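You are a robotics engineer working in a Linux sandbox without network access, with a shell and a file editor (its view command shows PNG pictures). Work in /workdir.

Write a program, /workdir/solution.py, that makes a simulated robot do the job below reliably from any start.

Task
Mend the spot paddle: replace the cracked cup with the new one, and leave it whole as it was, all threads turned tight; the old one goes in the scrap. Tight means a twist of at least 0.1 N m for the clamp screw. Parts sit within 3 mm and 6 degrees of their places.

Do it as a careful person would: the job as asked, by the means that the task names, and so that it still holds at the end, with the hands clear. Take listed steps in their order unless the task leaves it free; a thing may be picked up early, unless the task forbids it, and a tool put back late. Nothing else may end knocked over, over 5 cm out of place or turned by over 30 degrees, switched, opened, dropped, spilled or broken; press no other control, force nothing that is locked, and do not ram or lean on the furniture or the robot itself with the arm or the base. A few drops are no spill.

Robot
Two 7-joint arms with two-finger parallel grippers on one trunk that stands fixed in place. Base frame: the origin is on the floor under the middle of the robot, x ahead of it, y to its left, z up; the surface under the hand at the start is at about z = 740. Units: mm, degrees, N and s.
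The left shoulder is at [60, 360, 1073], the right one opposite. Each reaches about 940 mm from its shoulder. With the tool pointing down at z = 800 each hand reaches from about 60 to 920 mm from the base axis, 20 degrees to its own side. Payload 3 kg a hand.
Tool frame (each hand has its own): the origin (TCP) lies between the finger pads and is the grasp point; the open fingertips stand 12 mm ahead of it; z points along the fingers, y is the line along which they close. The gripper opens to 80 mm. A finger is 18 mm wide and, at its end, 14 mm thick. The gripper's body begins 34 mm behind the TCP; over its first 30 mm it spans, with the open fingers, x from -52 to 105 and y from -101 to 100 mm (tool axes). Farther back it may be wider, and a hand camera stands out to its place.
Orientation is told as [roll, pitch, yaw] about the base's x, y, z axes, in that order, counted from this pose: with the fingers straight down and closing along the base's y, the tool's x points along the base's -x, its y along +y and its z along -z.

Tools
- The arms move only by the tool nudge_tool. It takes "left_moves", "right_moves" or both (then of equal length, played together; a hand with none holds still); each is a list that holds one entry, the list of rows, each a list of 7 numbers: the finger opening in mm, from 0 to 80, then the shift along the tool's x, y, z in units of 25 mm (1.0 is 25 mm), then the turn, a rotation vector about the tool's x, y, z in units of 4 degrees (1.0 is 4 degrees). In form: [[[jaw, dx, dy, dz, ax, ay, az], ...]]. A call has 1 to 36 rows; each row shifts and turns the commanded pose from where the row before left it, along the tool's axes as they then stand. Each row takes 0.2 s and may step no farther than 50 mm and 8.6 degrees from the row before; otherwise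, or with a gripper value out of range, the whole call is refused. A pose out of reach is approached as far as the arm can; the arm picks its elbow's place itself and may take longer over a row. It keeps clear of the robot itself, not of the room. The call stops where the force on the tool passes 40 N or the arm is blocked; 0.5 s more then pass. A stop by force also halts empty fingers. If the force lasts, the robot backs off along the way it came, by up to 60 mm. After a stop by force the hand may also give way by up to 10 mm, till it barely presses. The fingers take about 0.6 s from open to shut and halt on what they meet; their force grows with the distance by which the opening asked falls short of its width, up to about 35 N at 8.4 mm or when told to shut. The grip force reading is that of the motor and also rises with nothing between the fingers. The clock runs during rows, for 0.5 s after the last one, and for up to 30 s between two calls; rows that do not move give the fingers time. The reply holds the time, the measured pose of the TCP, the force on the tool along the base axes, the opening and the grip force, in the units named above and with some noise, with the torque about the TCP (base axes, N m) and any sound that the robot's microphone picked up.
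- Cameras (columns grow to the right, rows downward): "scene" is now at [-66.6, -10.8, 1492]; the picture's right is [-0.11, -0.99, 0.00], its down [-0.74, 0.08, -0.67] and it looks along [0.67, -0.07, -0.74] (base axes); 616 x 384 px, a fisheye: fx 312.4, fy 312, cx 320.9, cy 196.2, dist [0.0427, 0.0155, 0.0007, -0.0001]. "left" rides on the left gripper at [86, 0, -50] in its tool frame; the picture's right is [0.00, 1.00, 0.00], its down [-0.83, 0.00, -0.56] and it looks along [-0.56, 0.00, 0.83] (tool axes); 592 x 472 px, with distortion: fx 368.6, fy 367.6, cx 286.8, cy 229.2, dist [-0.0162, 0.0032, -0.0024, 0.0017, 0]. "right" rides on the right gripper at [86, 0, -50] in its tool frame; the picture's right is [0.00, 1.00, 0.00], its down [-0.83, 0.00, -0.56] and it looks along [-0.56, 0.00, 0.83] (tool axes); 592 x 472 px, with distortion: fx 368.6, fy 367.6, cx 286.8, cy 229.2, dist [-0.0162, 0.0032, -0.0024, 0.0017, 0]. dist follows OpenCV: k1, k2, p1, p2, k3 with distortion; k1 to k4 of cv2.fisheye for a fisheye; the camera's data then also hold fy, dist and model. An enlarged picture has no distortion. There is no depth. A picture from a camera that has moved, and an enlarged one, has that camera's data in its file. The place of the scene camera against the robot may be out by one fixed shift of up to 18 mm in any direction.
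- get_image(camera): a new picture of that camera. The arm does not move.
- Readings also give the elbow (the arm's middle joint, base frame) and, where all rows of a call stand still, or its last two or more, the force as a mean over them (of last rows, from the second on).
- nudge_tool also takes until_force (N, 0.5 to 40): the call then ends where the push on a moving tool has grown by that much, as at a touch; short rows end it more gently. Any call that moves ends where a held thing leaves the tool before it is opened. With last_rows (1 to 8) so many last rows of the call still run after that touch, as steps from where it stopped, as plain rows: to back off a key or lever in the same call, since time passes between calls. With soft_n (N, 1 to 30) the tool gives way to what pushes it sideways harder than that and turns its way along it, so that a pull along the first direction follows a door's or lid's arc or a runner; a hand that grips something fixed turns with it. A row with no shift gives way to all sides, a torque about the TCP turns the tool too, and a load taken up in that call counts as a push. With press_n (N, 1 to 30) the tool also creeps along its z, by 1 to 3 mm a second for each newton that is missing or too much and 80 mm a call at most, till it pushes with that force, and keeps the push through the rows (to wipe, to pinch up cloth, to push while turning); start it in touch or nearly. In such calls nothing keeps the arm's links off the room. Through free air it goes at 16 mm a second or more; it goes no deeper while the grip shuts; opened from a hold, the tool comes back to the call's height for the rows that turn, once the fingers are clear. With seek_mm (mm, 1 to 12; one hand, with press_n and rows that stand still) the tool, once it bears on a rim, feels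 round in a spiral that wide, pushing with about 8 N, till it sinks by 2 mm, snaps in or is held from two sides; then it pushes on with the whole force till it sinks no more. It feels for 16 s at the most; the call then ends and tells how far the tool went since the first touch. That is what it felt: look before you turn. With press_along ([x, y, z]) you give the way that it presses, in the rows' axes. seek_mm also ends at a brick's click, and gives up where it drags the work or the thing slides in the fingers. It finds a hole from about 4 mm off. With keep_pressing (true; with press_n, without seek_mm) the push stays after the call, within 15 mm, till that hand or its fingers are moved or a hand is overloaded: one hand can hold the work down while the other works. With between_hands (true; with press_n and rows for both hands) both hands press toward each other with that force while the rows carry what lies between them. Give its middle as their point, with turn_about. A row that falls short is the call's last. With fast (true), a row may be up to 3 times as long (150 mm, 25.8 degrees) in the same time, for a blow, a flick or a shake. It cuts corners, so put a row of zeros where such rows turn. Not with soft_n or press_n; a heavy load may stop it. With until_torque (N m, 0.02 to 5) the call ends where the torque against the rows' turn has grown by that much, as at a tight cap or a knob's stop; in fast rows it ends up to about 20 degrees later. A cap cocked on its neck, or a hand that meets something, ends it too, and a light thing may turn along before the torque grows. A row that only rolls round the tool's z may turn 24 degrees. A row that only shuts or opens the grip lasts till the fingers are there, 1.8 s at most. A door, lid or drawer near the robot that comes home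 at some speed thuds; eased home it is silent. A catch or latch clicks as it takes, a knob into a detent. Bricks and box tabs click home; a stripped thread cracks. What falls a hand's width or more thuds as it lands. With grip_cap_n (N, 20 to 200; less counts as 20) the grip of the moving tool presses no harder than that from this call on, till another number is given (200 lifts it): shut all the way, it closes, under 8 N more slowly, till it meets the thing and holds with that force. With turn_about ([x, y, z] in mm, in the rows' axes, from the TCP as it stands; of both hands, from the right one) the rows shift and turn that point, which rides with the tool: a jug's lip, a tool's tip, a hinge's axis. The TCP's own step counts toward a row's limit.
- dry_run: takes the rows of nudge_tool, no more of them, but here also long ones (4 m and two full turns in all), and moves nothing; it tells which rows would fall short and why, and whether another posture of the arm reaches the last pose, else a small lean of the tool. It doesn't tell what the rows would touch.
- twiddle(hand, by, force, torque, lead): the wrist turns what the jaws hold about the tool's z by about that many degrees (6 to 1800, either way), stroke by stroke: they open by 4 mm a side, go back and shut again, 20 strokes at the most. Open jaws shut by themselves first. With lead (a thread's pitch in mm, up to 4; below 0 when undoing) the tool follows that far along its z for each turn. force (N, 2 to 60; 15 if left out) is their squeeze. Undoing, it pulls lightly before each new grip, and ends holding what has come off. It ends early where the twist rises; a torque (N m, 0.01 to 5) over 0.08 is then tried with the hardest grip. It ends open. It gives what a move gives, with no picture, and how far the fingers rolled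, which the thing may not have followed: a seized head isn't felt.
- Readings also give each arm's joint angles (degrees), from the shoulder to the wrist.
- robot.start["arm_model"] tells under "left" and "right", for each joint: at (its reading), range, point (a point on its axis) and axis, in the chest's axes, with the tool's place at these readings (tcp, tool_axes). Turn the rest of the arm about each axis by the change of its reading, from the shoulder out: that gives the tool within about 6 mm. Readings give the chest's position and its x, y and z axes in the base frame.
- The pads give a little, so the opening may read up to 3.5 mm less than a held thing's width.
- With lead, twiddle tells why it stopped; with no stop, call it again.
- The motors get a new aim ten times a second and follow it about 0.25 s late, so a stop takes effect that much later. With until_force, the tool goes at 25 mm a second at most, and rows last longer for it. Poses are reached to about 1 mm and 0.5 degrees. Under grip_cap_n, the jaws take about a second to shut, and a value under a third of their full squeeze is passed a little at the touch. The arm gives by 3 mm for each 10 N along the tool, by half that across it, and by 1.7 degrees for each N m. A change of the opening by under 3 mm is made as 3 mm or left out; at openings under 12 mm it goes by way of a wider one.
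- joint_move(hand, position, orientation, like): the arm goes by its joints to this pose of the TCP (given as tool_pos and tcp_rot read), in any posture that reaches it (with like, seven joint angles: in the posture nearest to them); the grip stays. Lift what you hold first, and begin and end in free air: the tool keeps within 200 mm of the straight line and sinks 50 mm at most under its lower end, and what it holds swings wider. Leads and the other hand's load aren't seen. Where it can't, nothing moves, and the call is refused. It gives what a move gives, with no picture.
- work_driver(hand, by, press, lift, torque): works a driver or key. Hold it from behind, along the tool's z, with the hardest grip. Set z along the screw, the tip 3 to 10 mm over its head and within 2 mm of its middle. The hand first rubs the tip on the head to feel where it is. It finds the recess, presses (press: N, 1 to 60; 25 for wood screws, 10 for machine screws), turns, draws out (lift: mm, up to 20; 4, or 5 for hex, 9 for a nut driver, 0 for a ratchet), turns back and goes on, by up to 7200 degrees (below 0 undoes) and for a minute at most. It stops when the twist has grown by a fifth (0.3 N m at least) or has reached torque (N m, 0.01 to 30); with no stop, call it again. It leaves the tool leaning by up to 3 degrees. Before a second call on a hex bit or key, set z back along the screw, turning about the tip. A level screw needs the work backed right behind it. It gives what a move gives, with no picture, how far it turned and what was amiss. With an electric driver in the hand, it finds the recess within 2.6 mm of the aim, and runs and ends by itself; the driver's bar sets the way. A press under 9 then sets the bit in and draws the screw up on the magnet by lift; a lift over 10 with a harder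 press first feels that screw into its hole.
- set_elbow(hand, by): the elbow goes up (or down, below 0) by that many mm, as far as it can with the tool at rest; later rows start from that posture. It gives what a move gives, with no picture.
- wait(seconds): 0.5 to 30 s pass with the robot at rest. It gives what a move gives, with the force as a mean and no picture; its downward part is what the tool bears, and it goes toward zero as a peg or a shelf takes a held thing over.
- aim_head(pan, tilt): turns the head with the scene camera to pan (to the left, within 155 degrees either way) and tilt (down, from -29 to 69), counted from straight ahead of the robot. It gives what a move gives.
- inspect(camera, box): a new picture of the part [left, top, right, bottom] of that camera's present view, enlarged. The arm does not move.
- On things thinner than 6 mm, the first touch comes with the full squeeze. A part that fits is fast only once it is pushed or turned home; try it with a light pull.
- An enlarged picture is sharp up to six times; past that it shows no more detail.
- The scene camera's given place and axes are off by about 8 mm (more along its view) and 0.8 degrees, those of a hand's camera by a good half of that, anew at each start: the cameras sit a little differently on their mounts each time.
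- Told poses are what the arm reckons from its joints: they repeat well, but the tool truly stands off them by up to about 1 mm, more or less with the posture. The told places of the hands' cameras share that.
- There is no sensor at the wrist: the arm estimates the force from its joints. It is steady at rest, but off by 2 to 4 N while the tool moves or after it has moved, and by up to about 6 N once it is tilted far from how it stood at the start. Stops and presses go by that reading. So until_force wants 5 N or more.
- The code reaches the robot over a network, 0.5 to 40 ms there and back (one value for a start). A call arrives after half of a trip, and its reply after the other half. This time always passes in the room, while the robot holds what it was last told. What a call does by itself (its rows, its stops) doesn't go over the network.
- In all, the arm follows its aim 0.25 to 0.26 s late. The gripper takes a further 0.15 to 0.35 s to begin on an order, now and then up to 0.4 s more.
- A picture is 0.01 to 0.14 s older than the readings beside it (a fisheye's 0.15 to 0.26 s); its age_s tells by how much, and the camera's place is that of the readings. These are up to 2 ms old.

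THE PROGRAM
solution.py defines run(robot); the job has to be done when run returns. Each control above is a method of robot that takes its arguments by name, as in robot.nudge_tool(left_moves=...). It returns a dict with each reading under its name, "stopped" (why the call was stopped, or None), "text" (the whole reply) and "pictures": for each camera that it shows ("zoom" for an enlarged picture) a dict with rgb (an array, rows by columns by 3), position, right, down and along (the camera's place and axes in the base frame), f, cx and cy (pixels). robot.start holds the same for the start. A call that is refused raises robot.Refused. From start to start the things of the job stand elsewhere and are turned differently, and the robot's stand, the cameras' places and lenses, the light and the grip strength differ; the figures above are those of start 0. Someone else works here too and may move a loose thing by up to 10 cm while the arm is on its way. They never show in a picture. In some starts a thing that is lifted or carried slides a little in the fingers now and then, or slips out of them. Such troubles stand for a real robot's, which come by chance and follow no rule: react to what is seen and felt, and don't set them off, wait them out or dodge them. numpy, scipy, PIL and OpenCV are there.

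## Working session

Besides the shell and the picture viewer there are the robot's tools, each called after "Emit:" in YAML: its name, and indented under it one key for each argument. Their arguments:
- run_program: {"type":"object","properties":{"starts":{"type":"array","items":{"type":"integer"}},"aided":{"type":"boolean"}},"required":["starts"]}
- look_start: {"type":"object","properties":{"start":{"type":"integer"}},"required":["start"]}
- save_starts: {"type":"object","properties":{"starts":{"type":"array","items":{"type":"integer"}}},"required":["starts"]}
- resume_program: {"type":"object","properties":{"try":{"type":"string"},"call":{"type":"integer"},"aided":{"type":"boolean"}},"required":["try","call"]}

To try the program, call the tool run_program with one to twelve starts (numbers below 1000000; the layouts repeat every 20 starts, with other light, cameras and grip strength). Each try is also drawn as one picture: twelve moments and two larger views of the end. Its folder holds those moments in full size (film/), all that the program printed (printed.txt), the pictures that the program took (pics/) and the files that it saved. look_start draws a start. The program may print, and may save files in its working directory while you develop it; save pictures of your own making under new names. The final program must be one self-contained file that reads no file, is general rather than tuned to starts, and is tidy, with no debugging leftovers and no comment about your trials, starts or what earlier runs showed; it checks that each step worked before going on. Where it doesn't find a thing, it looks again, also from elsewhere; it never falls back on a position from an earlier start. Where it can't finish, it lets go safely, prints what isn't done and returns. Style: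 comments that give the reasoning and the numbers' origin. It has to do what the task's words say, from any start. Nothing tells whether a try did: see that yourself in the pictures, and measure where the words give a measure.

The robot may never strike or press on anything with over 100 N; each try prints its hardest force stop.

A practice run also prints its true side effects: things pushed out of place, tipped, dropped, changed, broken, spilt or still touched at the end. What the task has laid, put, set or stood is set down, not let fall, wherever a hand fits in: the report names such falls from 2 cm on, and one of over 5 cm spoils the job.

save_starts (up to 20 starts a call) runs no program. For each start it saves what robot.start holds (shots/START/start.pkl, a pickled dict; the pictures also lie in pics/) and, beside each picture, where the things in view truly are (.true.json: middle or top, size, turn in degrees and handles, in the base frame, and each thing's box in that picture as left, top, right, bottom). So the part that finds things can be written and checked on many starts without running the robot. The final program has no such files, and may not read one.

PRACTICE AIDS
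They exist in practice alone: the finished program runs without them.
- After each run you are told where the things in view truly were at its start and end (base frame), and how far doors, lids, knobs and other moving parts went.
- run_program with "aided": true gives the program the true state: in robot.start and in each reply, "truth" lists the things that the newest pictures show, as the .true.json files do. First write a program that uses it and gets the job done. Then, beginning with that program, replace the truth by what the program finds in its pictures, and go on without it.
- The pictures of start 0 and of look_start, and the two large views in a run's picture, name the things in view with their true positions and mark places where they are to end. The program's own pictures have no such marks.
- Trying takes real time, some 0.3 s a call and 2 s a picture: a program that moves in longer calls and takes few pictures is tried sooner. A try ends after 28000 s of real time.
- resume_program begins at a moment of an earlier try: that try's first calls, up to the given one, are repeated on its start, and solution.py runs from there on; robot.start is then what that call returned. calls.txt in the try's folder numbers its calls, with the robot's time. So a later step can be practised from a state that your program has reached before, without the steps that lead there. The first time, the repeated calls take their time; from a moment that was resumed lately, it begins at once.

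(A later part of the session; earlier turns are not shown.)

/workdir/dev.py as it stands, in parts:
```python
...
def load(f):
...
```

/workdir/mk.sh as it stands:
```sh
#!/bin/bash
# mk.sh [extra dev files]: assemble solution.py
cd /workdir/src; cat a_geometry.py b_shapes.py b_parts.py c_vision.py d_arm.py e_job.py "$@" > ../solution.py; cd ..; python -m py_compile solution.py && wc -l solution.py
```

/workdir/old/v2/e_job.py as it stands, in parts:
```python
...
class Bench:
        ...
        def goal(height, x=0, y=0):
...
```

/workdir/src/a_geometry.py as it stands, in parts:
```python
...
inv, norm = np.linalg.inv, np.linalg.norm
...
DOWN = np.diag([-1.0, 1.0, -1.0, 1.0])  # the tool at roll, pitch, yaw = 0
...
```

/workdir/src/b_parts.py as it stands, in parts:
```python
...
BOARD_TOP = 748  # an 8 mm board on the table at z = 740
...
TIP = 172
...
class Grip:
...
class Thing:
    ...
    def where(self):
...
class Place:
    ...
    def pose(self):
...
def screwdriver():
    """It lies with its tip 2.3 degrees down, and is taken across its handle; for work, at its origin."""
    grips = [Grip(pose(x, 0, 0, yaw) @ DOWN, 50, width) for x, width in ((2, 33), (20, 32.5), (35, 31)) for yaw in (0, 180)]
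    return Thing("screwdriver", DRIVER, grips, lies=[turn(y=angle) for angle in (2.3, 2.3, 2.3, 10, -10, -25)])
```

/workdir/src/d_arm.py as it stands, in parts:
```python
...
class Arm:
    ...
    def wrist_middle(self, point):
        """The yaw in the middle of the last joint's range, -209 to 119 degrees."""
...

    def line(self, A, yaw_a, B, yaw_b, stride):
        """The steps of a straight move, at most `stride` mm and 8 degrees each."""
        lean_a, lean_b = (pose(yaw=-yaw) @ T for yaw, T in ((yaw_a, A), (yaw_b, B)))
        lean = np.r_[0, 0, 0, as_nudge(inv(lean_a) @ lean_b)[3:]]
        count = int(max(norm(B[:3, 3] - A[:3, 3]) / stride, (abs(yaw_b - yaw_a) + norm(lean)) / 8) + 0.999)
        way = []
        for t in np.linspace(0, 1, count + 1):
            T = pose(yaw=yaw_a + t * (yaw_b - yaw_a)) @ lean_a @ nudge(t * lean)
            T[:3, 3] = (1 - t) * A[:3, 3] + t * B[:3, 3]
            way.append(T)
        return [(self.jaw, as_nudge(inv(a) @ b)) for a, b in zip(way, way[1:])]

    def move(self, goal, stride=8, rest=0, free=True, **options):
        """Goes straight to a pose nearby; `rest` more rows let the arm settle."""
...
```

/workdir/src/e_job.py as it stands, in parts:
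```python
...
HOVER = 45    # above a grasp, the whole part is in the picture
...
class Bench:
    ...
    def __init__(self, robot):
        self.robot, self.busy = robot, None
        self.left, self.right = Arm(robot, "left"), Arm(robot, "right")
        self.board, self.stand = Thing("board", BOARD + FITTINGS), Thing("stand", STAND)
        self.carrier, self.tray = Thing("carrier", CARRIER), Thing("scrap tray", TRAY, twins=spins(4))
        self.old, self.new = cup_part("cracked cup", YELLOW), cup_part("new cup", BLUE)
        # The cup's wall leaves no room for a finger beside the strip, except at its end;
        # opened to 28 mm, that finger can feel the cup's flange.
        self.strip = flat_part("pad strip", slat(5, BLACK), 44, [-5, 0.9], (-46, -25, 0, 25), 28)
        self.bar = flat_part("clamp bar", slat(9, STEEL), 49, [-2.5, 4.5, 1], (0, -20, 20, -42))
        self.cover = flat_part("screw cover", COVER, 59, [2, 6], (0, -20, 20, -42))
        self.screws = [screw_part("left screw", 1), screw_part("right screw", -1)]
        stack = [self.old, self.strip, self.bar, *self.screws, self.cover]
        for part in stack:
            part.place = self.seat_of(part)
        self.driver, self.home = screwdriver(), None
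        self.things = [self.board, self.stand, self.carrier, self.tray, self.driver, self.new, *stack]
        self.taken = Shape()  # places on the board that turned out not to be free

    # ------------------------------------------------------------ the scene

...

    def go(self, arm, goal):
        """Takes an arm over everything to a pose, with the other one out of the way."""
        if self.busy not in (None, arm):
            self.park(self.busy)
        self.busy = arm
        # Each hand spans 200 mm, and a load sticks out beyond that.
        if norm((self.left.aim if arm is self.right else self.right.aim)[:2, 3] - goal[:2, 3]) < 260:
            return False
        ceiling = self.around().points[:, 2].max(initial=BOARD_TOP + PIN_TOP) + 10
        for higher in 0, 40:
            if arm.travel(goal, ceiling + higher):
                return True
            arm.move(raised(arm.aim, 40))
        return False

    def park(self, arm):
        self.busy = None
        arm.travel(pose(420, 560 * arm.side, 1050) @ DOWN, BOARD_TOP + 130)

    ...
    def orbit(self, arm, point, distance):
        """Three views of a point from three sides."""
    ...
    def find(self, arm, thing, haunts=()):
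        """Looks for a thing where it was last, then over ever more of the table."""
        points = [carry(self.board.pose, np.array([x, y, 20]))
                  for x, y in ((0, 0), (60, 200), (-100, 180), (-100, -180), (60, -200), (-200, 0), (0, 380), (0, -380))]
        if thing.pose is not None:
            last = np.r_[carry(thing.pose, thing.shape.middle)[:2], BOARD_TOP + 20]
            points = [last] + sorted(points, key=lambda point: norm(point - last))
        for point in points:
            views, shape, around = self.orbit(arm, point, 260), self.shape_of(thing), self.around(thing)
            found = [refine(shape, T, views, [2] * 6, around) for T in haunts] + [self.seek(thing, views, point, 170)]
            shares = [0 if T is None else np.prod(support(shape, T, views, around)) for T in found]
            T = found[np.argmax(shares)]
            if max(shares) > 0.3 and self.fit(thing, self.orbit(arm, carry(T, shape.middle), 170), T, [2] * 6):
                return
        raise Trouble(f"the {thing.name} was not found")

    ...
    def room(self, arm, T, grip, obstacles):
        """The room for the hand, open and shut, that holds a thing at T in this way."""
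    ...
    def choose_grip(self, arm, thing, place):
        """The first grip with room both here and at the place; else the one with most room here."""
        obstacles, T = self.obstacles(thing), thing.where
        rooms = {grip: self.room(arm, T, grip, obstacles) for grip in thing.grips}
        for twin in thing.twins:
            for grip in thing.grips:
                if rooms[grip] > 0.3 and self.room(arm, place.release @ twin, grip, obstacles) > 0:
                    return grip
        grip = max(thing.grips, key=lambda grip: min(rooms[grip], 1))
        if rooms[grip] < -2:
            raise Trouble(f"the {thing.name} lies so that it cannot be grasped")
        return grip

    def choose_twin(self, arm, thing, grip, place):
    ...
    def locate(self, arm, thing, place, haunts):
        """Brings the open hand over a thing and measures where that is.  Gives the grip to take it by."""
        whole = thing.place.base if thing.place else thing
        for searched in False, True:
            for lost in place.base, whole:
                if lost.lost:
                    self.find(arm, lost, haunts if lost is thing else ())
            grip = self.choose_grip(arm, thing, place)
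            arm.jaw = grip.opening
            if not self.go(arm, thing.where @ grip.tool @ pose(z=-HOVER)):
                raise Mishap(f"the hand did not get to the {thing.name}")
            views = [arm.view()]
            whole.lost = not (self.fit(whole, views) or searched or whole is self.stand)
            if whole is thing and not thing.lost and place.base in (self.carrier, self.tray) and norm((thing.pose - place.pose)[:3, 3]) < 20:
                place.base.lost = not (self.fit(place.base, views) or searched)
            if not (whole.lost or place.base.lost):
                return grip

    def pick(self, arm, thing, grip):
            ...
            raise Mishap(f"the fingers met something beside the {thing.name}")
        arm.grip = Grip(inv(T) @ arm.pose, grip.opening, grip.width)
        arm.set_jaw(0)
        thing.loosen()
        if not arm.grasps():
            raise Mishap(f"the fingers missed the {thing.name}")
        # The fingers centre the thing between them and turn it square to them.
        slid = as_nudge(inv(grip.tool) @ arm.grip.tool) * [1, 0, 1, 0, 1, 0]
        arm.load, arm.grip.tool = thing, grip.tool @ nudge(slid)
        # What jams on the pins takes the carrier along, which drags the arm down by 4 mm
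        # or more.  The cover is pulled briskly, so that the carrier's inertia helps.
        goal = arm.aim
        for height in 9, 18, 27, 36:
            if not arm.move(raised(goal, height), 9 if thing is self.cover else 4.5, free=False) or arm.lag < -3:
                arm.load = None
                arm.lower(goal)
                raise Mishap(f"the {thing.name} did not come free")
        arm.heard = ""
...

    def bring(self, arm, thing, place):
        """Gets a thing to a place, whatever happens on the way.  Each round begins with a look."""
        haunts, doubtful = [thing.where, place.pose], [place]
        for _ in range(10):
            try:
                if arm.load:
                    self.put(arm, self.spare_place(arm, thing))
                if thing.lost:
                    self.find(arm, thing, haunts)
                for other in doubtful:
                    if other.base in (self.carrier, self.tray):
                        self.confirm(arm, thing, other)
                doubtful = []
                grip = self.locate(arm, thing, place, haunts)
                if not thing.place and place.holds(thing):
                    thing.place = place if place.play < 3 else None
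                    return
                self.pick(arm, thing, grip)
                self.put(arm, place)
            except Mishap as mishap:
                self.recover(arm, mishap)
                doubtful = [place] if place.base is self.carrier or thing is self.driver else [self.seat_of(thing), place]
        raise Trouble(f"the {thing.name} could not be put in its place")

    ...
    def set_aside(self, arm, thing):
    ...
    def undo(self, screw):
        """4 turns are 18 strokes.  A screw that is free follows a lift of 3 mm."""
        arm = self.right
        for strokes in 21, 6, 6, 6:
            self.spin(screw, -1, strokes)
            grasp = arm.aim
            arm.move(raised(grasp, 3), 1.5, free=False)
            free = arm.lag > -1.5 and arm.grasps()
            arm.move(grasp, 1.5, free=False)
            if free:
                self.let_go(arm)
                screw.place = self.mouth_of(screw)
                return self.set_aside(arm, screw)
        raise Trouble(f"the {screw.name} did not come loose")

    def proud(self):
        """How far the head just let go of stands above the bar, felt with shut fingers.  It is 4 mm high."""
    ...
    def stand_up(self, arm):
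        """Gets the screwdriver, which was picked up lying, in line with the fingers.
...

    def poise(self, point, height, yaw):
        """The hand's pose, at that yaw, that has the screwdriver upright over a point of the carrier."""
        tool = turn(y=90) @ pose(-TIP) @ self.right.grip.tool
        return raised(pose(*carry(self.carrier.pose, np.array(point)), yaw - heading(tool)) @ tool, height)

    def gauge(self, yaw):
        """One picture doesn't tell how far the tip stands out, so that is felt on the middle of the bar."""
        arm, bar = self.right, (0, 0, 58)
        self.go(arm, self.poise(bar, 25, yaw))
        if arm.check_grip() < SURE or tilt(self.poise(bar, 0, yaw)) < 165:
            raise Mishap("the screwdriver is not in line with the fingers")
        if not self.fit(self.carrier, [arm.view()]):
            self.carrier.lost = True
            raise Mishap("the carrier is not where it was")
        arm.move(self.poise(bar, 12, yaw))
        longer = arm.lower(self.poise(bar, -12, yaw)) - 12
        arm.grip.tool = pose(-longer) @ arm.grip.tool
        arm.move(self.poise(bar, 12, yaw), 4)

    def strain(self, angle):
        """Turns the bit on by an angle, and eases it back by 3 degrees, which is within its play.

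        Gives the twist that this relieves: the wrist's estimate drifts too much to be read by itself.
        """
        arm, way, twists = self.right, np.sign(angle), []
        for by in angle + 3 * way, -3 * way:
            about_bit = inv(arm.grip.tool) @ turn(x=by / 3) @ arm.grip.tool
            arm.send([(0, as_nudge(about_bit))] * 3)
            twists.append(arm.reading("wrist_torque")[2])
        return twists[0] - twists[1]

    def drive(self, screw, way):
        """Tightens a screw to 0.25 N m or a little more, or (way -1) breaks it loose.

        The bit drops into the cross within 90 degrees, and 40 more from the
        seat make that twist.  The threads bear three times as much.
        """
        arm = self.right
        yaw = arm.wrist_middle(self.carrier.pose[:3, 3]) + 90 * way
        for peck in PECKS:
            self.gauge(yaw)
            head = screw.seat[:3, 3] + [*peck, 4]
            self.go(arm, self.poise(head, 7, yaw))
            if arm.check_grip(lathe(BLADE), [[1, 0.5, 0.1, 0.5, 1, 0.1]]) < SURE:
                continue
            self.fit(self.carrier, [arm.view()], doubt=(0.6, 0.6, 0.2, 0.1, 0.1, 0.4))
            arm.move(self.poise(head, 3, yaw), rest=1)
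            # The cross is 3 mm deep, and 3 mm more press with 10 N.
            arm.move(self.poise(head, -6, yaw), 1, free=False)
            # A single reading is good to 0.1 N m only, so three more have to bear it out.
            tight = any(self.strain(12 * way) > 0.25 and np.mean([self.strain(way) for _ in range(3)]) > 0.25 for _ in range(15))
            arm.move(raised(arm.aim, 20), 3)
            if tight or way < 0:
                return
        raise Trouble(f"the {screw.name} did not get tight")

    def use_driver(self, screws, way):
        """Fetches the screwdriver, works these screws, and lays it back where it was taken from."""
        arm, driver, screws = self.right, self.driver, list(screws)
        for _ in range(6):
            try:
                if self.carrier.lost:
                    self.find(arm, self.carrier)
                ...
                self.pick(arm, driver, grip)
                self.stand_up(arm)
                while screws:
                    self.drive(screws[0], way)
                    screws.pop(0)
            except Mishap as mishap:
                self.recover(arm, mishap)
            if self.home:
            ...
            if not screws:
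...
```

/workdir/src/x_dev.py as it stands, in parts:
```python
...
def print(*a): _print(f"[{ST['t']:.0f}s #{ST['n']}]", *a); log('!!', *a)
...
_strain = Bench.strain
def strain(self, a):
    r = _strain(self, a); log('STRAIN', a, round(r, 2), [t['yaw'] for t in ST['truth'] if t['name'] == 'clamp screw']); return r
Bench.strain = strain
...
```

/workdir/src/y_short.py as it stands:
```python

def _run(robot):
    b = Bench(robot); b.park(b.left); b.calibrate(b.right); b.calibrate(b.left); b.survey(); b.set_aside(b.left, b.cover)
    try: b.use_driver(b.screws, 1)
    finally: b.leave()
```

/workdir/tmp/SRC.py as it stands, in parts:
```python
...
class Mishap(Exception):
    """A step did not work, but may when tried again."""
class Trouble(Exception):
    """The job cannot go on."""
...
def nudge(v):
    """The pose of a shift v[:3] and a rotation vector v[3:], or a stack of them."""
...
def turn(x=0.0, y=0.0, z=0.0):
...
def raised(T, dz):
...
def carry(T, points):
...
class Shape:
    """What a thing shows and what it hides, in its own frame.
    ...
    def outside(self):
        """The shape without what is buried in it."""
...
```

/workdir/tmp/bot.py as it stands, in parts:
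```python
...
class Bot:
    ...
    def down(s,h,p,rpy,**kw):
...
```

```bash
cd /workdir && ls runs | tail -40 | tr '\n' ' '; for r in $(ls -d runs/04[012]_start163 runs/04[012]_start165 runs/04[012]_start172 2>/dev/null); do echo == $r; grep -v "^STRAIN" $r/log.txt | cut -c1-200 | sed -n 18,62p; break; done
```

```text
033_start165 033_start166 033_start167 033_start168 033_start169 033_start172 033_start178 034_start180 034_start181 034_start182 034_start183 034_start184 034_start185 034_start186 034_start187 034_start188 034_start189 034_start190 034_start191 035_start0 036_start0 037_start0 038_start200 038_start203 039_start200 040_start200 040_start203 041_start160 041_start161 041_start162 041_start163 041_start164 041_start165 041_start166 041_start167 041_start168 041_start169 041_start172 041_start178 042_start163 == runs/041_start163
TRU picked [-68.6  -0.2  -1.1] 0 gap 32.3 model [-67.8   0.    0.4] tip [-169.8    0.     0.5]
> stand_up right
  21 41.0 r [536.4, -156.7, 870.4] [0.0, 30.1, 179.9] F[2.0, 0.0, -2.9] T0.21 [] gap 32.3 j7 -117.4  
  22 44.1 r [537.4, -157.2, 834.5] [0.0, 29.7, 179.9] F[1.6, -0.7, -0.5] T0.18 [] gap 32.3 j7 -114.9  
  23 45.8 r [522.7, -156.4, 835.3] [0.0, 30.1, 179.9] F[1.1, -0.4, -2.6] T0.06 [] gap 32.3 j7 -114.5  
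  24 47.2 r [514.7, -157.0, 851.8] [-0.3, 28.1, 179.6] F[6.8, 0.6, -2.9] T-0.23 [] gap 31.9 j7 -115.3  
  25 48.5 r [503.8, -156.6, 866.3] [-0.5, 24.7, 179.5] F[6.3, 1.2, -2.3] T-0.16 [] gap 31.9 j7 -116.9  
  26 49.8 r [490.5, -156.2, 879.0] [-0.2, 21.4, -180.0] F[5.0, 0.3, -1.3] T-0.21 [] gap 31.9 j7 -121.3  
  27 51.1 r [477.1, -157.1, 890.2] [0.2, 18.5, -179.6] F[5.2, -1.6, -1.4] T0.09 [] gap 31.9 j7 -124.9  
  28 52.4 r [461.4, -157.1, 900.4] [0.1, 15.6, -179.8] F[4.7, -1.0, -0.6] T0.17 [] gap 31.9 j7 -126.9  
  29 53.8 r [445.5, -157.4, 909.1] [-0.2, 12.6, -179.7] F[3.8, -2.4, -3.3] T0.12 [] gap 31.9 j7 -128.8  
  30 54.9 r [428.4, -157.1, 916.1] [-0.1, 9.8, -179.9] F[4.9, -0.5, -2.6] T0.06 [] gap 31.9 j7 -128.8  
  31 56.0 r [411.9, -156.9, 921.0] [0.1, 6.6, -180.0] F[4.1, -1.8, -1.1] T0.06 [] gap 31.9 j7 -129.7  
  32 57.1 r [394.3, -157.5, 924.4] [-0.1, 3.5, 180.0] F[3.5, -3.0, -0.5] T0.09 [] gap 31.9 j7 -130.1  
  33 58.2 r [376.1, -157.7, 926.0] [-0.1, 0.5, 179.9] F[3.7, -1.6, -2.5] T-0.02 [] gap 31.9 j7 -130.9  
  34 59.0 r [381.6, -158.1, 925.7] [0.1, 0.1, 180.0] F[-0.3, -1.1, -1.5] T0.02 [] gap 31.9 j7 -132.2  
TRU    up [ 1.3 -0.2 69.7] 83 gap 31.9 model [ 0.   0.  67.8] tip [  0.    0.  169.8]
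  36 62.1 r [404.4, 0.5, 1016.3] [0.0, 0.1, 179.9] F[-0.3, -0.8, -2.5] T0.12 [] gap 31.9 j7 -129.2  
HELD v2 screwdriver 0.8 [-8.9 -0.2 -3.1 -0.   3.6  0. ] ERR [ 3.  -0.7  0.5] yaw -87.1 tilt 87/83 tip [ -1.9   0.1 173.1] grasp [8.8 0.2 1.4]
TRU    over [ 1.5 -0.5 70.3] 83 gap 31.9 model [ 4.4  0.1 71.3] tip [ -1.9   0.1 173.1]
  39 63.7 r [405.2, 2.2, 1016.5] [0.8, 0.2, 165.2] F[-0.4, 1.5, -2.4] T0.1 [] gap 31.9 j7 -114.4  
  40 64.9 r [405.2, 2.1, 1015.9] [0.8, 0.2, 168.1] F[2.8, -1.6, -2.6] T0.13 [] gap 31.9 j7 -117.3  
  41 66.0 r [406.3, 4.1, 1016.6] [1.6, 0.3, 153.1] F[-0.6, -1.8, -1.8] T0.07 [] gap 31.9 j7 -102.8  
  42 67.1 r [405.8, 3.3, 1016.1] [1.6, 0.3, 155.9] F[1.3, -0.4, -1.5] T-0.07 [] gap 31.9 j7 -105.3  
  43 68.2 r [407.6, 5.1, 1016.4] [2.0, 0.7, 141.3] F[2.5, -2.1, -0.3] T-0.01 [] gap 31.9 j7 -91.2  
  44 69.3 r [407.6, 4.9, 1016.7] [2.0, 0.7, 144.2] F[1.8, -2.1, -0.7] T0.03 [] gap 31.9 j7 -94.0  
  45 70.5 r [408.1, 6.3, 1016.7] [2.8, 1.3, 129.5] F[-0.5, -1.9, -1.4] T0.12 [] gap 31.9 j7 -79.9  
  46 71.6 r [408.1, 6.3, 1016.6] [2.8, 1.3, 132.2] F[0.0, -1.3, -2.6] T0.14 [] gap 31.9 j7 -82.5  
  47 72.7 r [410.6, 7.1, 1015.8] [3.3, 1.7, 117.4] F[1.3, -1.9, -1.7] T0.14 [] gap 31.9 j7 -69.2  
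  48 73.8 r [409.9, 7.8, 1015.9] [3.2, 1.8, 120.2] F[1.7, -2.8, -1.4] T0.15 [] gap 31.9 j7 -71.6  
  49 75.1 r [412.4, 7.7, 1016.1] [3.2, 2.5, 105.3] F[2.0, -0.6, -2.7] T0.06 [] gap 31.9 j7 -57.7  
  50 76.2 r [411.7, 7.1, 1016.3] [3.2, 2.4, 108.3] F[1.0, -0.9, -2.5] T0.16 [] gap 31.9 j7 -60.3  
  51 77.3 r [414.2, 8.4, 1015.8] [3.5, 3.1, 93.5] F[1.9, -2.7, -1.3] T0.02 [] gap 31.9 j7 -47.1  
  52 78.4 r [413.2, 7.8, 1015.7] [3.5, 3.1, 96.3] F[0.2, -1.6, -1.6] T0.08 [] gap 31.9 j7 -49.6  
  53 79.5 r [415.6, 7.7, 1015.7] [3.7, 4.0, 81.4] F[1.8, -0.9, -2.1] T0.15 [] gap 31.9 j7 -36.3  
  54 80.7 r [415.4, 7.9, 1015.6] [3.6, 4.0, 84.2] F[1.9, -0.7, -1.5] T0.07 [] gap 31.9 j7 -38.8  
  55 81.8 r [417.0, 7.4, 1015.6] [3.4, 5.1, 69.5] F[-0.3, -1.5, -2.0] T0.07 [] gap 31.9 j7 -25.4  
  56 82.9 r [417.0, 7.1, 1015.6] [3.4, 4.4, 72.2] F[2.1, -1.9, -2.2] T0.0 [] gap 31.9 j7 -27.8  
  57 84.0 r [418.5, 5.6, 1015.4] [3.1, 5.3, 57.6] F[1.4, -1.7, -1.0] T0.11 [] gap 31.9 j7 -14.5  
  58 85.1 r [418.4, 6.1, 1015.9] [3.1, 5.3, 60.2] F[2.6, -0.8, -1.2] T0.08 [] gap 31.9 j7 -16.9  
  59 86.2 r [418.5, 5.5, 1015.8] [3.1, 5.3, 56.5] F[0.4, -0.6, -2.5] T0.1 [] gap 31.9 j7 -13.4  
  60 87.4 r [418.4, 6.1, 1015.4] [3.1, 5.2, 59.0] F[3.0, -0.7, -3.2] T0.07 [] gap 31.9 j7 -15.8  
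  61 88.5 r [419.0, 5.2, 1016.1] [3.0, 5.6, 55.5] F[1.0, -2.4, -1.3] T0.09 [] gap 31.9 j7 -12.7  
  62 89.6 r [418.3, 6.9, 1015.2] [3.0, 5.5, 58.4] F[1.3, -2.4, -1.4] T0.07 [] gap 31.9 j7 -15.3  
  63 90.7 r [418.5, 5.7, 1015.2] [2.9, 5.6, 54.6] F[1.0, -2.8, -2.6] T0.04 [] gap 31.9 j7 -11.7  
```

```bash
cd /workdir && r=runs/041_start163; grep -v "^STRAIN" $r/log.txt | cut -c1-190 | sed -n '6,17p;70,100p'; cat $r/printed.txt | head; echo; grep -h -A3 "^FIT.*screwdriver" runs/033_start16[35]/log.txt runs/033_start172/log.txt | grep FIT | head
```

```text
  8 15.4 r [419.3, 2.0, 903.3] [0.0, -0.1, 177.6] F[0.2, -1.4, -1.0] T0.04 [] gap 80.2 j7 -124.9  
  10 22.6 r [318.7, -257.9, 810.2] [-0.3, 2.2, -0.3] F[0.4, -1.8, -1.9] T0.07 [] gap 50.2 j7 -0.9  
FIT v1 screwdriver True 0.77 0.81 at [ 314.2 -257.6  764.6    0.     2.2   -0.4] moved [-0.9  0.5 -0.2  0.  -0.1 -0.5] ERR [-2.3 -0.  -1.1] yaw 89.6 tilt 2/0
> pick right screwdriver [  2.   0.   0.   0. 180.   0.]
  12 24.3 r [316.9, -258.0, 781.2] [-0.2, 2.2, -0.3] F[1.7, -1.3, -2.1] T0.22 [] gap 50.2 j7 -21.5  
  13 26.8 r [316.5, -257.9, 766.9] [-0.2, 2.2, -0.3] F[2.5, -1.4, -0.3] T0.04 [] gap 50.2 j7 -36.9  
  14 27.8 r [316.4, -257.6, 764.9] [-0.3, 2.2, -0.3] F[1.6, -2.1, -0.8] T0.09 [] gap 50.2 j7 -37.8  
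  15 29.4 r [316.4, -257.5, 764.9] [-0.2, 2.2, -0.2] F[1.5, -1.9, -0.7] T0.1 [] gap 32.3 j7 -37.8  
  16 30.3 r [316.1, -257.5, 773.2] [-0.3, 2.3, -0.2] F[-0.8, -0.9, -4.4] T-0.09 [] gap 32.3 j7 -33.5  
  17 31.2 r [315.8, -257.5, 782.6] [-0.2, 2.3, -0.2] F[-0.8, -1.9, -2.9] T-0.12 [] gap 32.3 j7 -28.1  
  18 32.1 r [315.7, -257.7, 791.8] [-0.3, 2.3, -0.2] F[1.9, -2.5, -2.2] T-0.15 [] gap 32.3 j7 -21.0  
  19 33.2 r [315.4, -257.4, 800.7] [-0.3, 2.3, -0.3] F[1.9, -2.5, -1.8] T-0.07 [] gap 32.3 j7 -12.4  
TRU    twisted [ 0.7 -0.8 69.8] 89 gap 31.9 model [ 4.4  0.1 71.3] tip [ -1.9   0.1 173.1]
> bring right screwdriver board [-120.9 -257.5   17.     0.     2.3   -0.5]
> put right board [-120.9 -257.5   17.     0.     2.3   -0.5]
> lay_down right
  72 102.5 r [420.8, -259.2, 936.1] [-0.1, -21.4, -0.1] F[2.3, -2.4, -2.0] T0.23 [] gap 31.9 j7 65.8  
HELD v3 screwdriver 0.8 [-0.5  0.1 -0.2  0.   0.2  0. ] ERR [-4.1  0.8 -0.9] yaw -89.1 tilt 65/62 tip [ -2.1   0.1 173.3] grasp [9.3 0.1 1.7]
  74 106.1 r [421.3, -258.9, 911.1] [-0.1, -21.4, -0.1] F[1.4, -2.1, -2.2] T0.12 [] gap 31.9 j7 71.9  
  75 107.2 r [406.5, -259.2, 905.6] [0.0, -19.9, -0.4] F[1.4, -3.5, 2.9] T-0.05 [] gap 31.9 j7 71.0  
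  76 108.3 r [391.0, -258.6, 897.5] [-0.1, -17.7, -0.5] F[0.8, -2.6, 3.6] T0.09 [] gap 31.9 j7 70.0  
  77 109.4 r [376.5, -258.8, 887.4] [0.0, -15.6, -0.4] F[-1.4, -1.1, 5.5] T0.06 [] gap 31.9 j7 69.0  
  78 110.5 r [363.3, -258.3, 876.3] [0.0, -13.2, -0.5] F[-2.8, -1.9, 6.8] T0.04 [] gap 31.9 j7 67.0  
  79 111.7 r [352.4, -258.7, 862.7] [0.0, -11.3, -0.5] F[0.7, -1.6, 3.5] T0.07 [] gap 31.9 j7 66.6  
  80 112.8 r [341.5, -258.4, 848.5] [0.1, -9.1, -0.5] F[-1.3, -1.7, 4.9] T0.14 [] gap 31.9 j7 65.9  
  81 113.9 r [333.7, -258.4, 833.5] [0.1, -7.0, -0.5] F[1.5, -2.1, 2.5] T0.25 [] gap 31.9 j7 63.9  
  82 114.9 r [331.1, -258.4, 827.4] [0.0, -6.0, -0.3] F[-0.5, -1.9, 2.5] T0.39 [] gap 31.9 j7 61.5  
  83 115.6 r [331.1, -258.6, 827.3] [0.0, -5.9, -0.3] F[-0.4, -1.9, 2.8] T0.36 [] gap 31.9 j7 61.0  
  84 116.6 r [331.2, -258.8, 823.4] [-0.1, -5.9, -0.4] F[3.4, 0.0, 2.5] T0.39 [] gap 31.9 j7 62.4  
  85 119.9 r [331.1, -259.0, 818.5] [0.2, -5.2, -0.4] F[1.2, -2.4, -1.0] T0.23 [] gap 31.9 j7 57.6  
  86 121.0 r [331.1, -259.0, 818.5] [0.2, -5.2, -0.4] F[1.0, -2.4, -0.4] T0.24 [] gap 49.8 j7 57.6  
  87 121.7 r [331.1, -259.0, 818.5] [0.2, -5.2, -0.4] F[0.9, -2.4, -0.3] T0.22 [] gap 49.8 j7 57.6  
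  88 122.5 r [331.1, -259.0, 818.5] [0.2, -5.2, -0.4] F[0.9, -2.5, -0.4] T0.24 [] gap 49.8 j7 57.6  
  89 123.2 r [331.1, -259.0, 818.5] [0.2, -5.2, -0.4] F[0.8, -2.4, -0.3] T0.24 [] gap 49.8 j7 57.6  
  90 123.9 r [331.1, -259.0, 818.5] [0.2, -5.2, -0.4] F[1.1, -2.4, -0.2] T0.25 [] gap 49.8 j7 57.6  
  91 124.6 r [331.1, -259.0, 818.5] [0.2, -5.2, -0.4] F[1.0, -2.4, -0.2] T0.26 [] gap 49.8 j7 57.6  
!! Trying again: the hand did not get to the screwdriver.
  92 125.4 r [331.1, -259.0, 818.5] [0.2, -5.2, -0.4] F[1.0, -2.4, -0.3] T0.24 [] gap 49.8 j7 57.6  
  93 126.1 r [331.1, -259.0, 818.5] [0.2, -5.2, -0.4] F[1.0, -2.5, -0.3] T0.25 [] gap 49.8 j7 57.6  
  94 126.8 r [331.1, -259.0, 818.5] [0.2, -5.2, -0.4] F[0.9, -2.4, -0.2] T0.24 [] gap 49.8 j7 57.6  
  95 127.6 r [331.1, -259.0, 818.5] [0.2, -5.2, -0.4] F[1.0, -2.4, -0.2] T0.24 [] gap 49.8 j7 57.6  
  96 128.3 r [331.1, -259.0, 818.5] [0.2, -5.2, -0.4] F[1.0, -2.3, -0.2] T0.22 [] gap 49.8 j7 57.6  
  97 129.0 r [331.1, -259.0, 818.5] [0.2, -5.2, -0.4] F[0.9, -2.3, -0.1] T0.23 [] gap 49.8 j7 57.6  
[125s #91] Trying again: the hand did not get to the screwdriver.
[129s #97] Trying again: the hand did not get to the screwdriver.
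[133s #103] Trying again: the hand did not get to the screwdriver.
[138s #109] Trying again: the hand did not get to the screwdriver.
[142s #115] Trying again: the hand did not get to the screwdriver.
[146s #121] Trying again: the hand did not get to the screwdriver.
[151s #127] Trying again: the hand did not get to the screwdriver.
[155s #133] Trying again: the hand did not get to the screwdriver.
[160s #139] Trying again: the hand did not get to the screwdriver.
[164s #145] Trying again: the hand did not get to the screwdriver.
```

```bash
cd /workdir && python - <<'E'
import json,glob,numpy as np
for s in range(20):
    fs=glob.glob(f'shots/{s}/**/*scene*.true.json',recursive=True)
    if not fs: print(s,'none'); continue
    t=json.load(open(fs[0])); t=t if isinstance(t,list) else t.get('things',t)
    d={x['name']:x.get('centre',x.get('top')) for x in t}
    c=d.get('cross screwdriver'); 
    if c is None: print(s,list(d)); continue
    p=np.array(c[:2])-[68,0]
    def ease(sy): out=np.hypot(p[0]-60,p[1]-sy)-88; return round(min(out-213,719-np.hypot(out,118)))
    print(s,c,'R',ease(-360),'L',ease(360),'tray',d.get('red scrap tray'))
E
```

```text
0 [435.0, -208.0, 763.0] R 42 L 149 tray [575.0, -90.0, 760.0]
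1 [485.0, -308.0, 763.0] R 60 L 39 tray [625.0, -190.0, 760.0]
2 [535.0, -208.0, 763.0] R 133 L 97 tray [675.0, -90.0, 760.0]
3 [385.0, -258.0, 763.0] R -24 L 126 tray [525.0, -140.0, 760.0]
4 [485.0, -358.0, 763.0] R 56 L -5 tray [625.0, -240.0, 760.0]
5 [385.0, -308.0, 763.0] R -39 L 80 tray [525.0, -190.0, 760.0]
6 [435.0, -308.0, 763.0] R 10 L 61 tray [575.0, -190.0, 760.0]
7 [435.0, -258.0, 763.0] R 23 L 105 tray [575.0, -140.0, 760.0]
8 [485.0, -358.0, 763.0] R 56 L -5 tray [625.0, -240.0, 760.0]
9 [435.0, -258.0, 763.0] R 23 L 105 tray [575.0, -140.0, 760.0]
10 [385.0, -308.0, 763.0] R -39 L 80 tray [525.0, -190.0, 760.0]
11 [385.0, -308.0, 763.0] R -39 L 80 tray [525.0, -190.0, 760.0]
12 [385.0, -258.0, 763.0] R -24 L 126 tray [525.0, -140.0, 760.0]
13 [435.0, -308.0, 763.0] R 10 L 61 tray [575.0, -190.0, 760.0]
14 [485.0, -258.0, 763.0] R 70 L 82 tray [625.0, -140.0, 760.0]
15 [485.0, -208.0, 763.0] R 87 L 124 tray [625.0, -90.0, 760.0]
16 [385.0, -308.0, 763.0] R -39 L 80 tray [525.0, -190.0, 760.0]
17 [485.0, -358.0, 763.0] R 56 L -5 tray [625.0, -240.0, 760.0]
18 [385.0, -208.0, 763.0] R -2 L 171 tray [525.0, -90.0, 760.0]
19 [485.0, -308.0, 763.0] R 60 L 39 tray [625.0, -190.0, 760.0]
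```

View /workdir/start0/pics/000_scene.png

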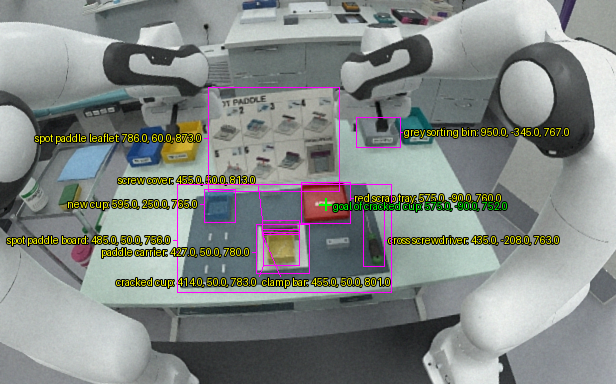

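```bash
cd /workdir && mkdir -p old/v4 && cp src/*.py old/v4/ && python - <<'E'
import re
def sub(path, pairs):
    s=open(path).read()
    for a,b in pairs:
        assert s.count(a)==1,(s.count(a),a)
        s=s.replace(a,b)
    open(path,'w').write(s)

sub('src/d_arm.py',[
('''    def line(self, A, yaw_a''','''    def ease(self, point):
        """How far a point of the table is within the upright tool's reach; below 0 outside.

        The wrist is 207 mm above the tool and 88 mm nearer, and the elbow lets it be 213 to 719 mm from the shoulder.
        """
        out = norm((point - self.shoulder)[:2]) - 88
        return min(out - 213, 719 - np.hypot(out, self.shoulder[2] - 207 - BOARD_TOP))

    def unbend(self):
        """Backs out of a stall: 40 mm up, and as far toward the middle of its reach, some 550 mm out."""
        out = (self.aim[:3, 3] - self.shoulder)[:2]
        self.move(pose(*out / norm(out) * np.clip(550 - norm(out), -40, 40), 40) @ self.aim)

    def line(self, A, yaw_a'''),
])

sub('src/b_parts.py',[
('''    """It lies with its tip 2.3 degrees down, and is taken across its handle; for work, at its origin."""
    grips = [Grip(pose(x, 0, 0, yaw) @ DOWN, 50, width) for x, width in ((2, 33), (20, 32.5), (35, 31)) for yaw in (0, 180)]
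''','''    """It lies with its tip 2.3 degrees down.  The first two grips are for work, the others get it out of tight spots."""
    grips = [Grip(pose(x, 0, z, yaw) @ DOWN, opening, width) for x, z, opening, width in
             ((2, 0, 50, 33), (20, 0, 50, 32.5), (35, 0, 46, 31), (55, 0, 40, 25), (83, 5, 22, 5.8)) for yaw in (0, 180)]
'''),
])

sub('src/e_job.py',[
('''        self.taken = Shape()  # places on the board that turned out not to be free
''','''        self.taken = Shape()  # places on the board that turned out not to be free
        self.failed = []      # the grips that came to nothing since the last one held
'''),
('''    def go(self, arm, goal):''','''    def other(self, arm):
        return self.left if arm is self.right else self.right

    def handy(self, arm, point):
        """This arm, unless the point is at the edge of its reach and better within the other's."""
        return max((arm, self.other(arm)), key=lambda arm: min(arm.ease(point), 15))

    def go(self, arm, goal):'''),
('''norm((self.left.aim if arm is self.right else self.right.aim)[:2, 3] - goal[:2, 3]) < 260''','''norm((self.other(arm).aim - goal)[:2, 3]) < 260'''),
('''            arm.move(raised(arm.aim, 40))
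        return False''','''            arm.unbend()
        return False'''),
('''pose(420, 560 * arm.side, 1050)''','''pose(420, 640 * arm.side, 1050)'''),
('''        for point in points:
            views, shape, around = self.orbit(arm, point, 260),''','''        for point in points:
            arm = self.handy(arm, point)
            views, shape, around = self.orbit(arm, point, 260),'''),
('''        """The first grip with room both here and at the place; else the one with most room here."""
        obstacles, T = self.obstacles(thing), thing.where
        rooms = {grip: self.room(arm, T, grip, obstacles) for grip in thing.grips}
        for twin in thing.twins:
            for grip in thing.grips:
                if rooms[grip] > 0.3 and self.room(arm, place.release @ twin, grip, obstacles) > 0:
                    return grip
        grip = max(thing.grips, key=lambda grip: min(rooms[grip], 1))
        if rooms[grip] < -2:
            raise Trouble(f"the {thing.name} lies so that it cannot be grasped")
        return grip
''','''        """Of the grips that have failed least, the first with room both here and at the place; else the one with most room here."""
        obstacles, T = self.obstacles(thing), thing.where
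        rooms = {grip: self.room(arm, T, grip, obstacles) for grip in thing.grips}
        failures = {grip: sum(np.allclose(grip.tool[:3, 2:], other.tool[:3, 2:]) for other in self.failed)
                    for grip in thing.grips if rooms[grip] > -2}
        if not failures:
            raise Trouble(f"the {thing.name} lies so that it cannot be grasped")
        grips = [grip for grip in failures if failures[grip] == min(failures.values())]
        for twin, grip in product(thing.twins, grips):
            if rooms[grip] > 0.3 and self.room(arm, place.release @ twin, grip, obstacles) > 0:
                return grip
        return max(grips, key=lambda grip: min(rooms[grip], 1))
'''),
('''pose(z=-HOVER)):
                raise Mishap''','''pose(z=-HOVER)):
                self.failed.append(grip)
                raise Mishap'''),
('''        arm.jaw = grip.opening
        arm.move(goal @ pose(z=-16))''','''        arm.jaw = grip.opening
        self.failed.append(grip)  # till it holds
        arm.move(goal @ pose(z=-16))'''),
('''        arm.load, arm.grip.tool = thing, grip.tool @ nudge(slid)
''','''        arm.load, arm.grip.tool, self.failed = thing, grip.tool @ nudge(slid), []
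'''),
('''    def bring(self, arm, thing, place):
        """Gets a thing to a place, whatever happens on the way.  Each round begins with a look."""
        haunts, doubtful = [thing.where, place.pose], [place]
        for _ in range(10):
''','''    def bring(self, arm, thing, place):
        """Gets a thing to a place, whatever happens on the way.  Each round begins with a look."""
        usual, haunts, doubtful = arm, [thing.where, place.pose], [place]
        for _ in range(12):
'''),
('''                    self.find(arm, thing, haunts)
                for other in doubtful:
''','''                    self.find(arm, thing, haunts)
                arm = self.handy(usual, carry(thing.where, thing.grips[0].tool[:3, 3]))
                for other in doubtful:
'''),
('''    def poise(self, point, height, yaw):
        """The hand's pose, at that yaw, that has the screwdriver upright over a point of the carrier."""
        tool = turn(y=90) @ pose(-TIP) @ self.right.grip.tool''','''    def poise(self, arm, point, height, yaw):
        """The hand's pose, at that yaw, that has the screwdriver upright over a point of the carrier."""
        tool = turn(y=90) @ pose(-TIP) @ arm.grip.tool'''),
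('''    def gauge(self, yaw):''','''    def gauge(self, arm, yaw):'''),
('''        arm, bar = self.right, (0, 0, 58)
''','''        bar = 0, 0, 58
'''),
('''        arm.move(self.poise(bar, 12, yaw), 4)
''','''        arm.move(self.poise(bar, 12, yaw), 4)
        if arm.grip.tool[0, 3] < -10:  # the pads are about to run off the handle's end
            raise Mishap("the screwdriver has slid in the fingers")
'''),
('''    def strain(self, angle):''','''    def strain(self, arm, angle):'''),
('''arm, way, twists = self.right, np.sign(angle), []''','''way, twists = np.sign(angle), []'''),
('''    def drive(self, screw, way):''','''    def drive(self, arm, screw, way):'''),
('''        arm = self.right
        yaw = arm.wrist_middle(self.carrier''','''        yaw = arm.wrist_middle(self.carrier'''),
('''self.gauge(yaw)''','''self.gauge(arm, yaw)'''),
('''any(self.strain(12 * way) > 0.25 and np.mean([self.strain(way) for _ in range(3)]) > 0.25 for _ in range(15))''',
 '''any(self.strain(arm, 12 * way) > 0.25 and np.mean([self.strain(arm, way) for _ in range(3)]) > 0.25
                        for _ in range(15))'''),
('''        arm, driver, screws = self.right, self.driver, list(screws)
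        for _ in range(6):
            try:
''','''        driver, screws = self.driver, list(screws)
        for _ in range(6):
            arm = self.handy(self.right, driver.where[:3, 3])
            try:
'''),
('''                self.stand_up(arm)
                while screws:
                    self.drive(screws[0], way)
                    screws.pop(0)
''','''                if grip in driver.grips[:2]:
                    self.stand_up(arm)
                    while screws:
                        self.drive(arm, screws[0], way)
                        screws.pop(0)
'''),
('''        """4 turns are 18 strokes.  A screw that is free follows a lift of 3 mm."""
        arm = self.right
        for strokes in 21, 6, 6, 6:''','''        """4 turns are 18 strokes.  A screw that is free follows a lift of 3 mm; one that has not risen needs the screwdriver."""
        arm = self.right
        for strokes in 21, 21, 9, 9:'''),
('''                return self.set_aside(arm, screw)
''','''                return self.set_aside(arm, screw)
            if self.proud() < 1:
                self.use_driver([screw], -1)
'''),
])
s=open('src/e_job.py').read()
s=re.sub(r'self\.poise\((?!arm)', 'self.poise(arm, ', s)
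open('src/e_job.py','w').write(s)
sub('src/x_dev.py',[('''def strain(self, a):
    r = _strain(self, a)''','''def strain(self, arm, a):
    r = _strain(self, arm, a)''')])
E
grep -n "poise" src/e_job.py | cut -c1-150; ./mk.sh x_dev.py y_short.py
```

```text
540:    def poise(self, arm, point, height, yaw):
548:        self.go(arm, self.poise(arm, bar, 25, yaw))
549:        if arm.check_grip() < SURE or tilt(self.poise(arm, bar, 0, yaw)) < 165:
554:        arm.move(self.poise(arm, bar, 12, yaw))
555:        longer = arm.lower(self.poise(arm, bar, -12, yaw)) - 12
557:        arm.move(self.poise(arm, bar, 12, yaw), 4)
583:            self.go(arm, self.poise(arm, head, 7, yaw))
587:            arm.move(self.poise(arm, head, 3, yaw), rest=1)
589:            arm.move(self.poise(arm, head, -6, yaw), 1, free=False)
1616 solution.py
```

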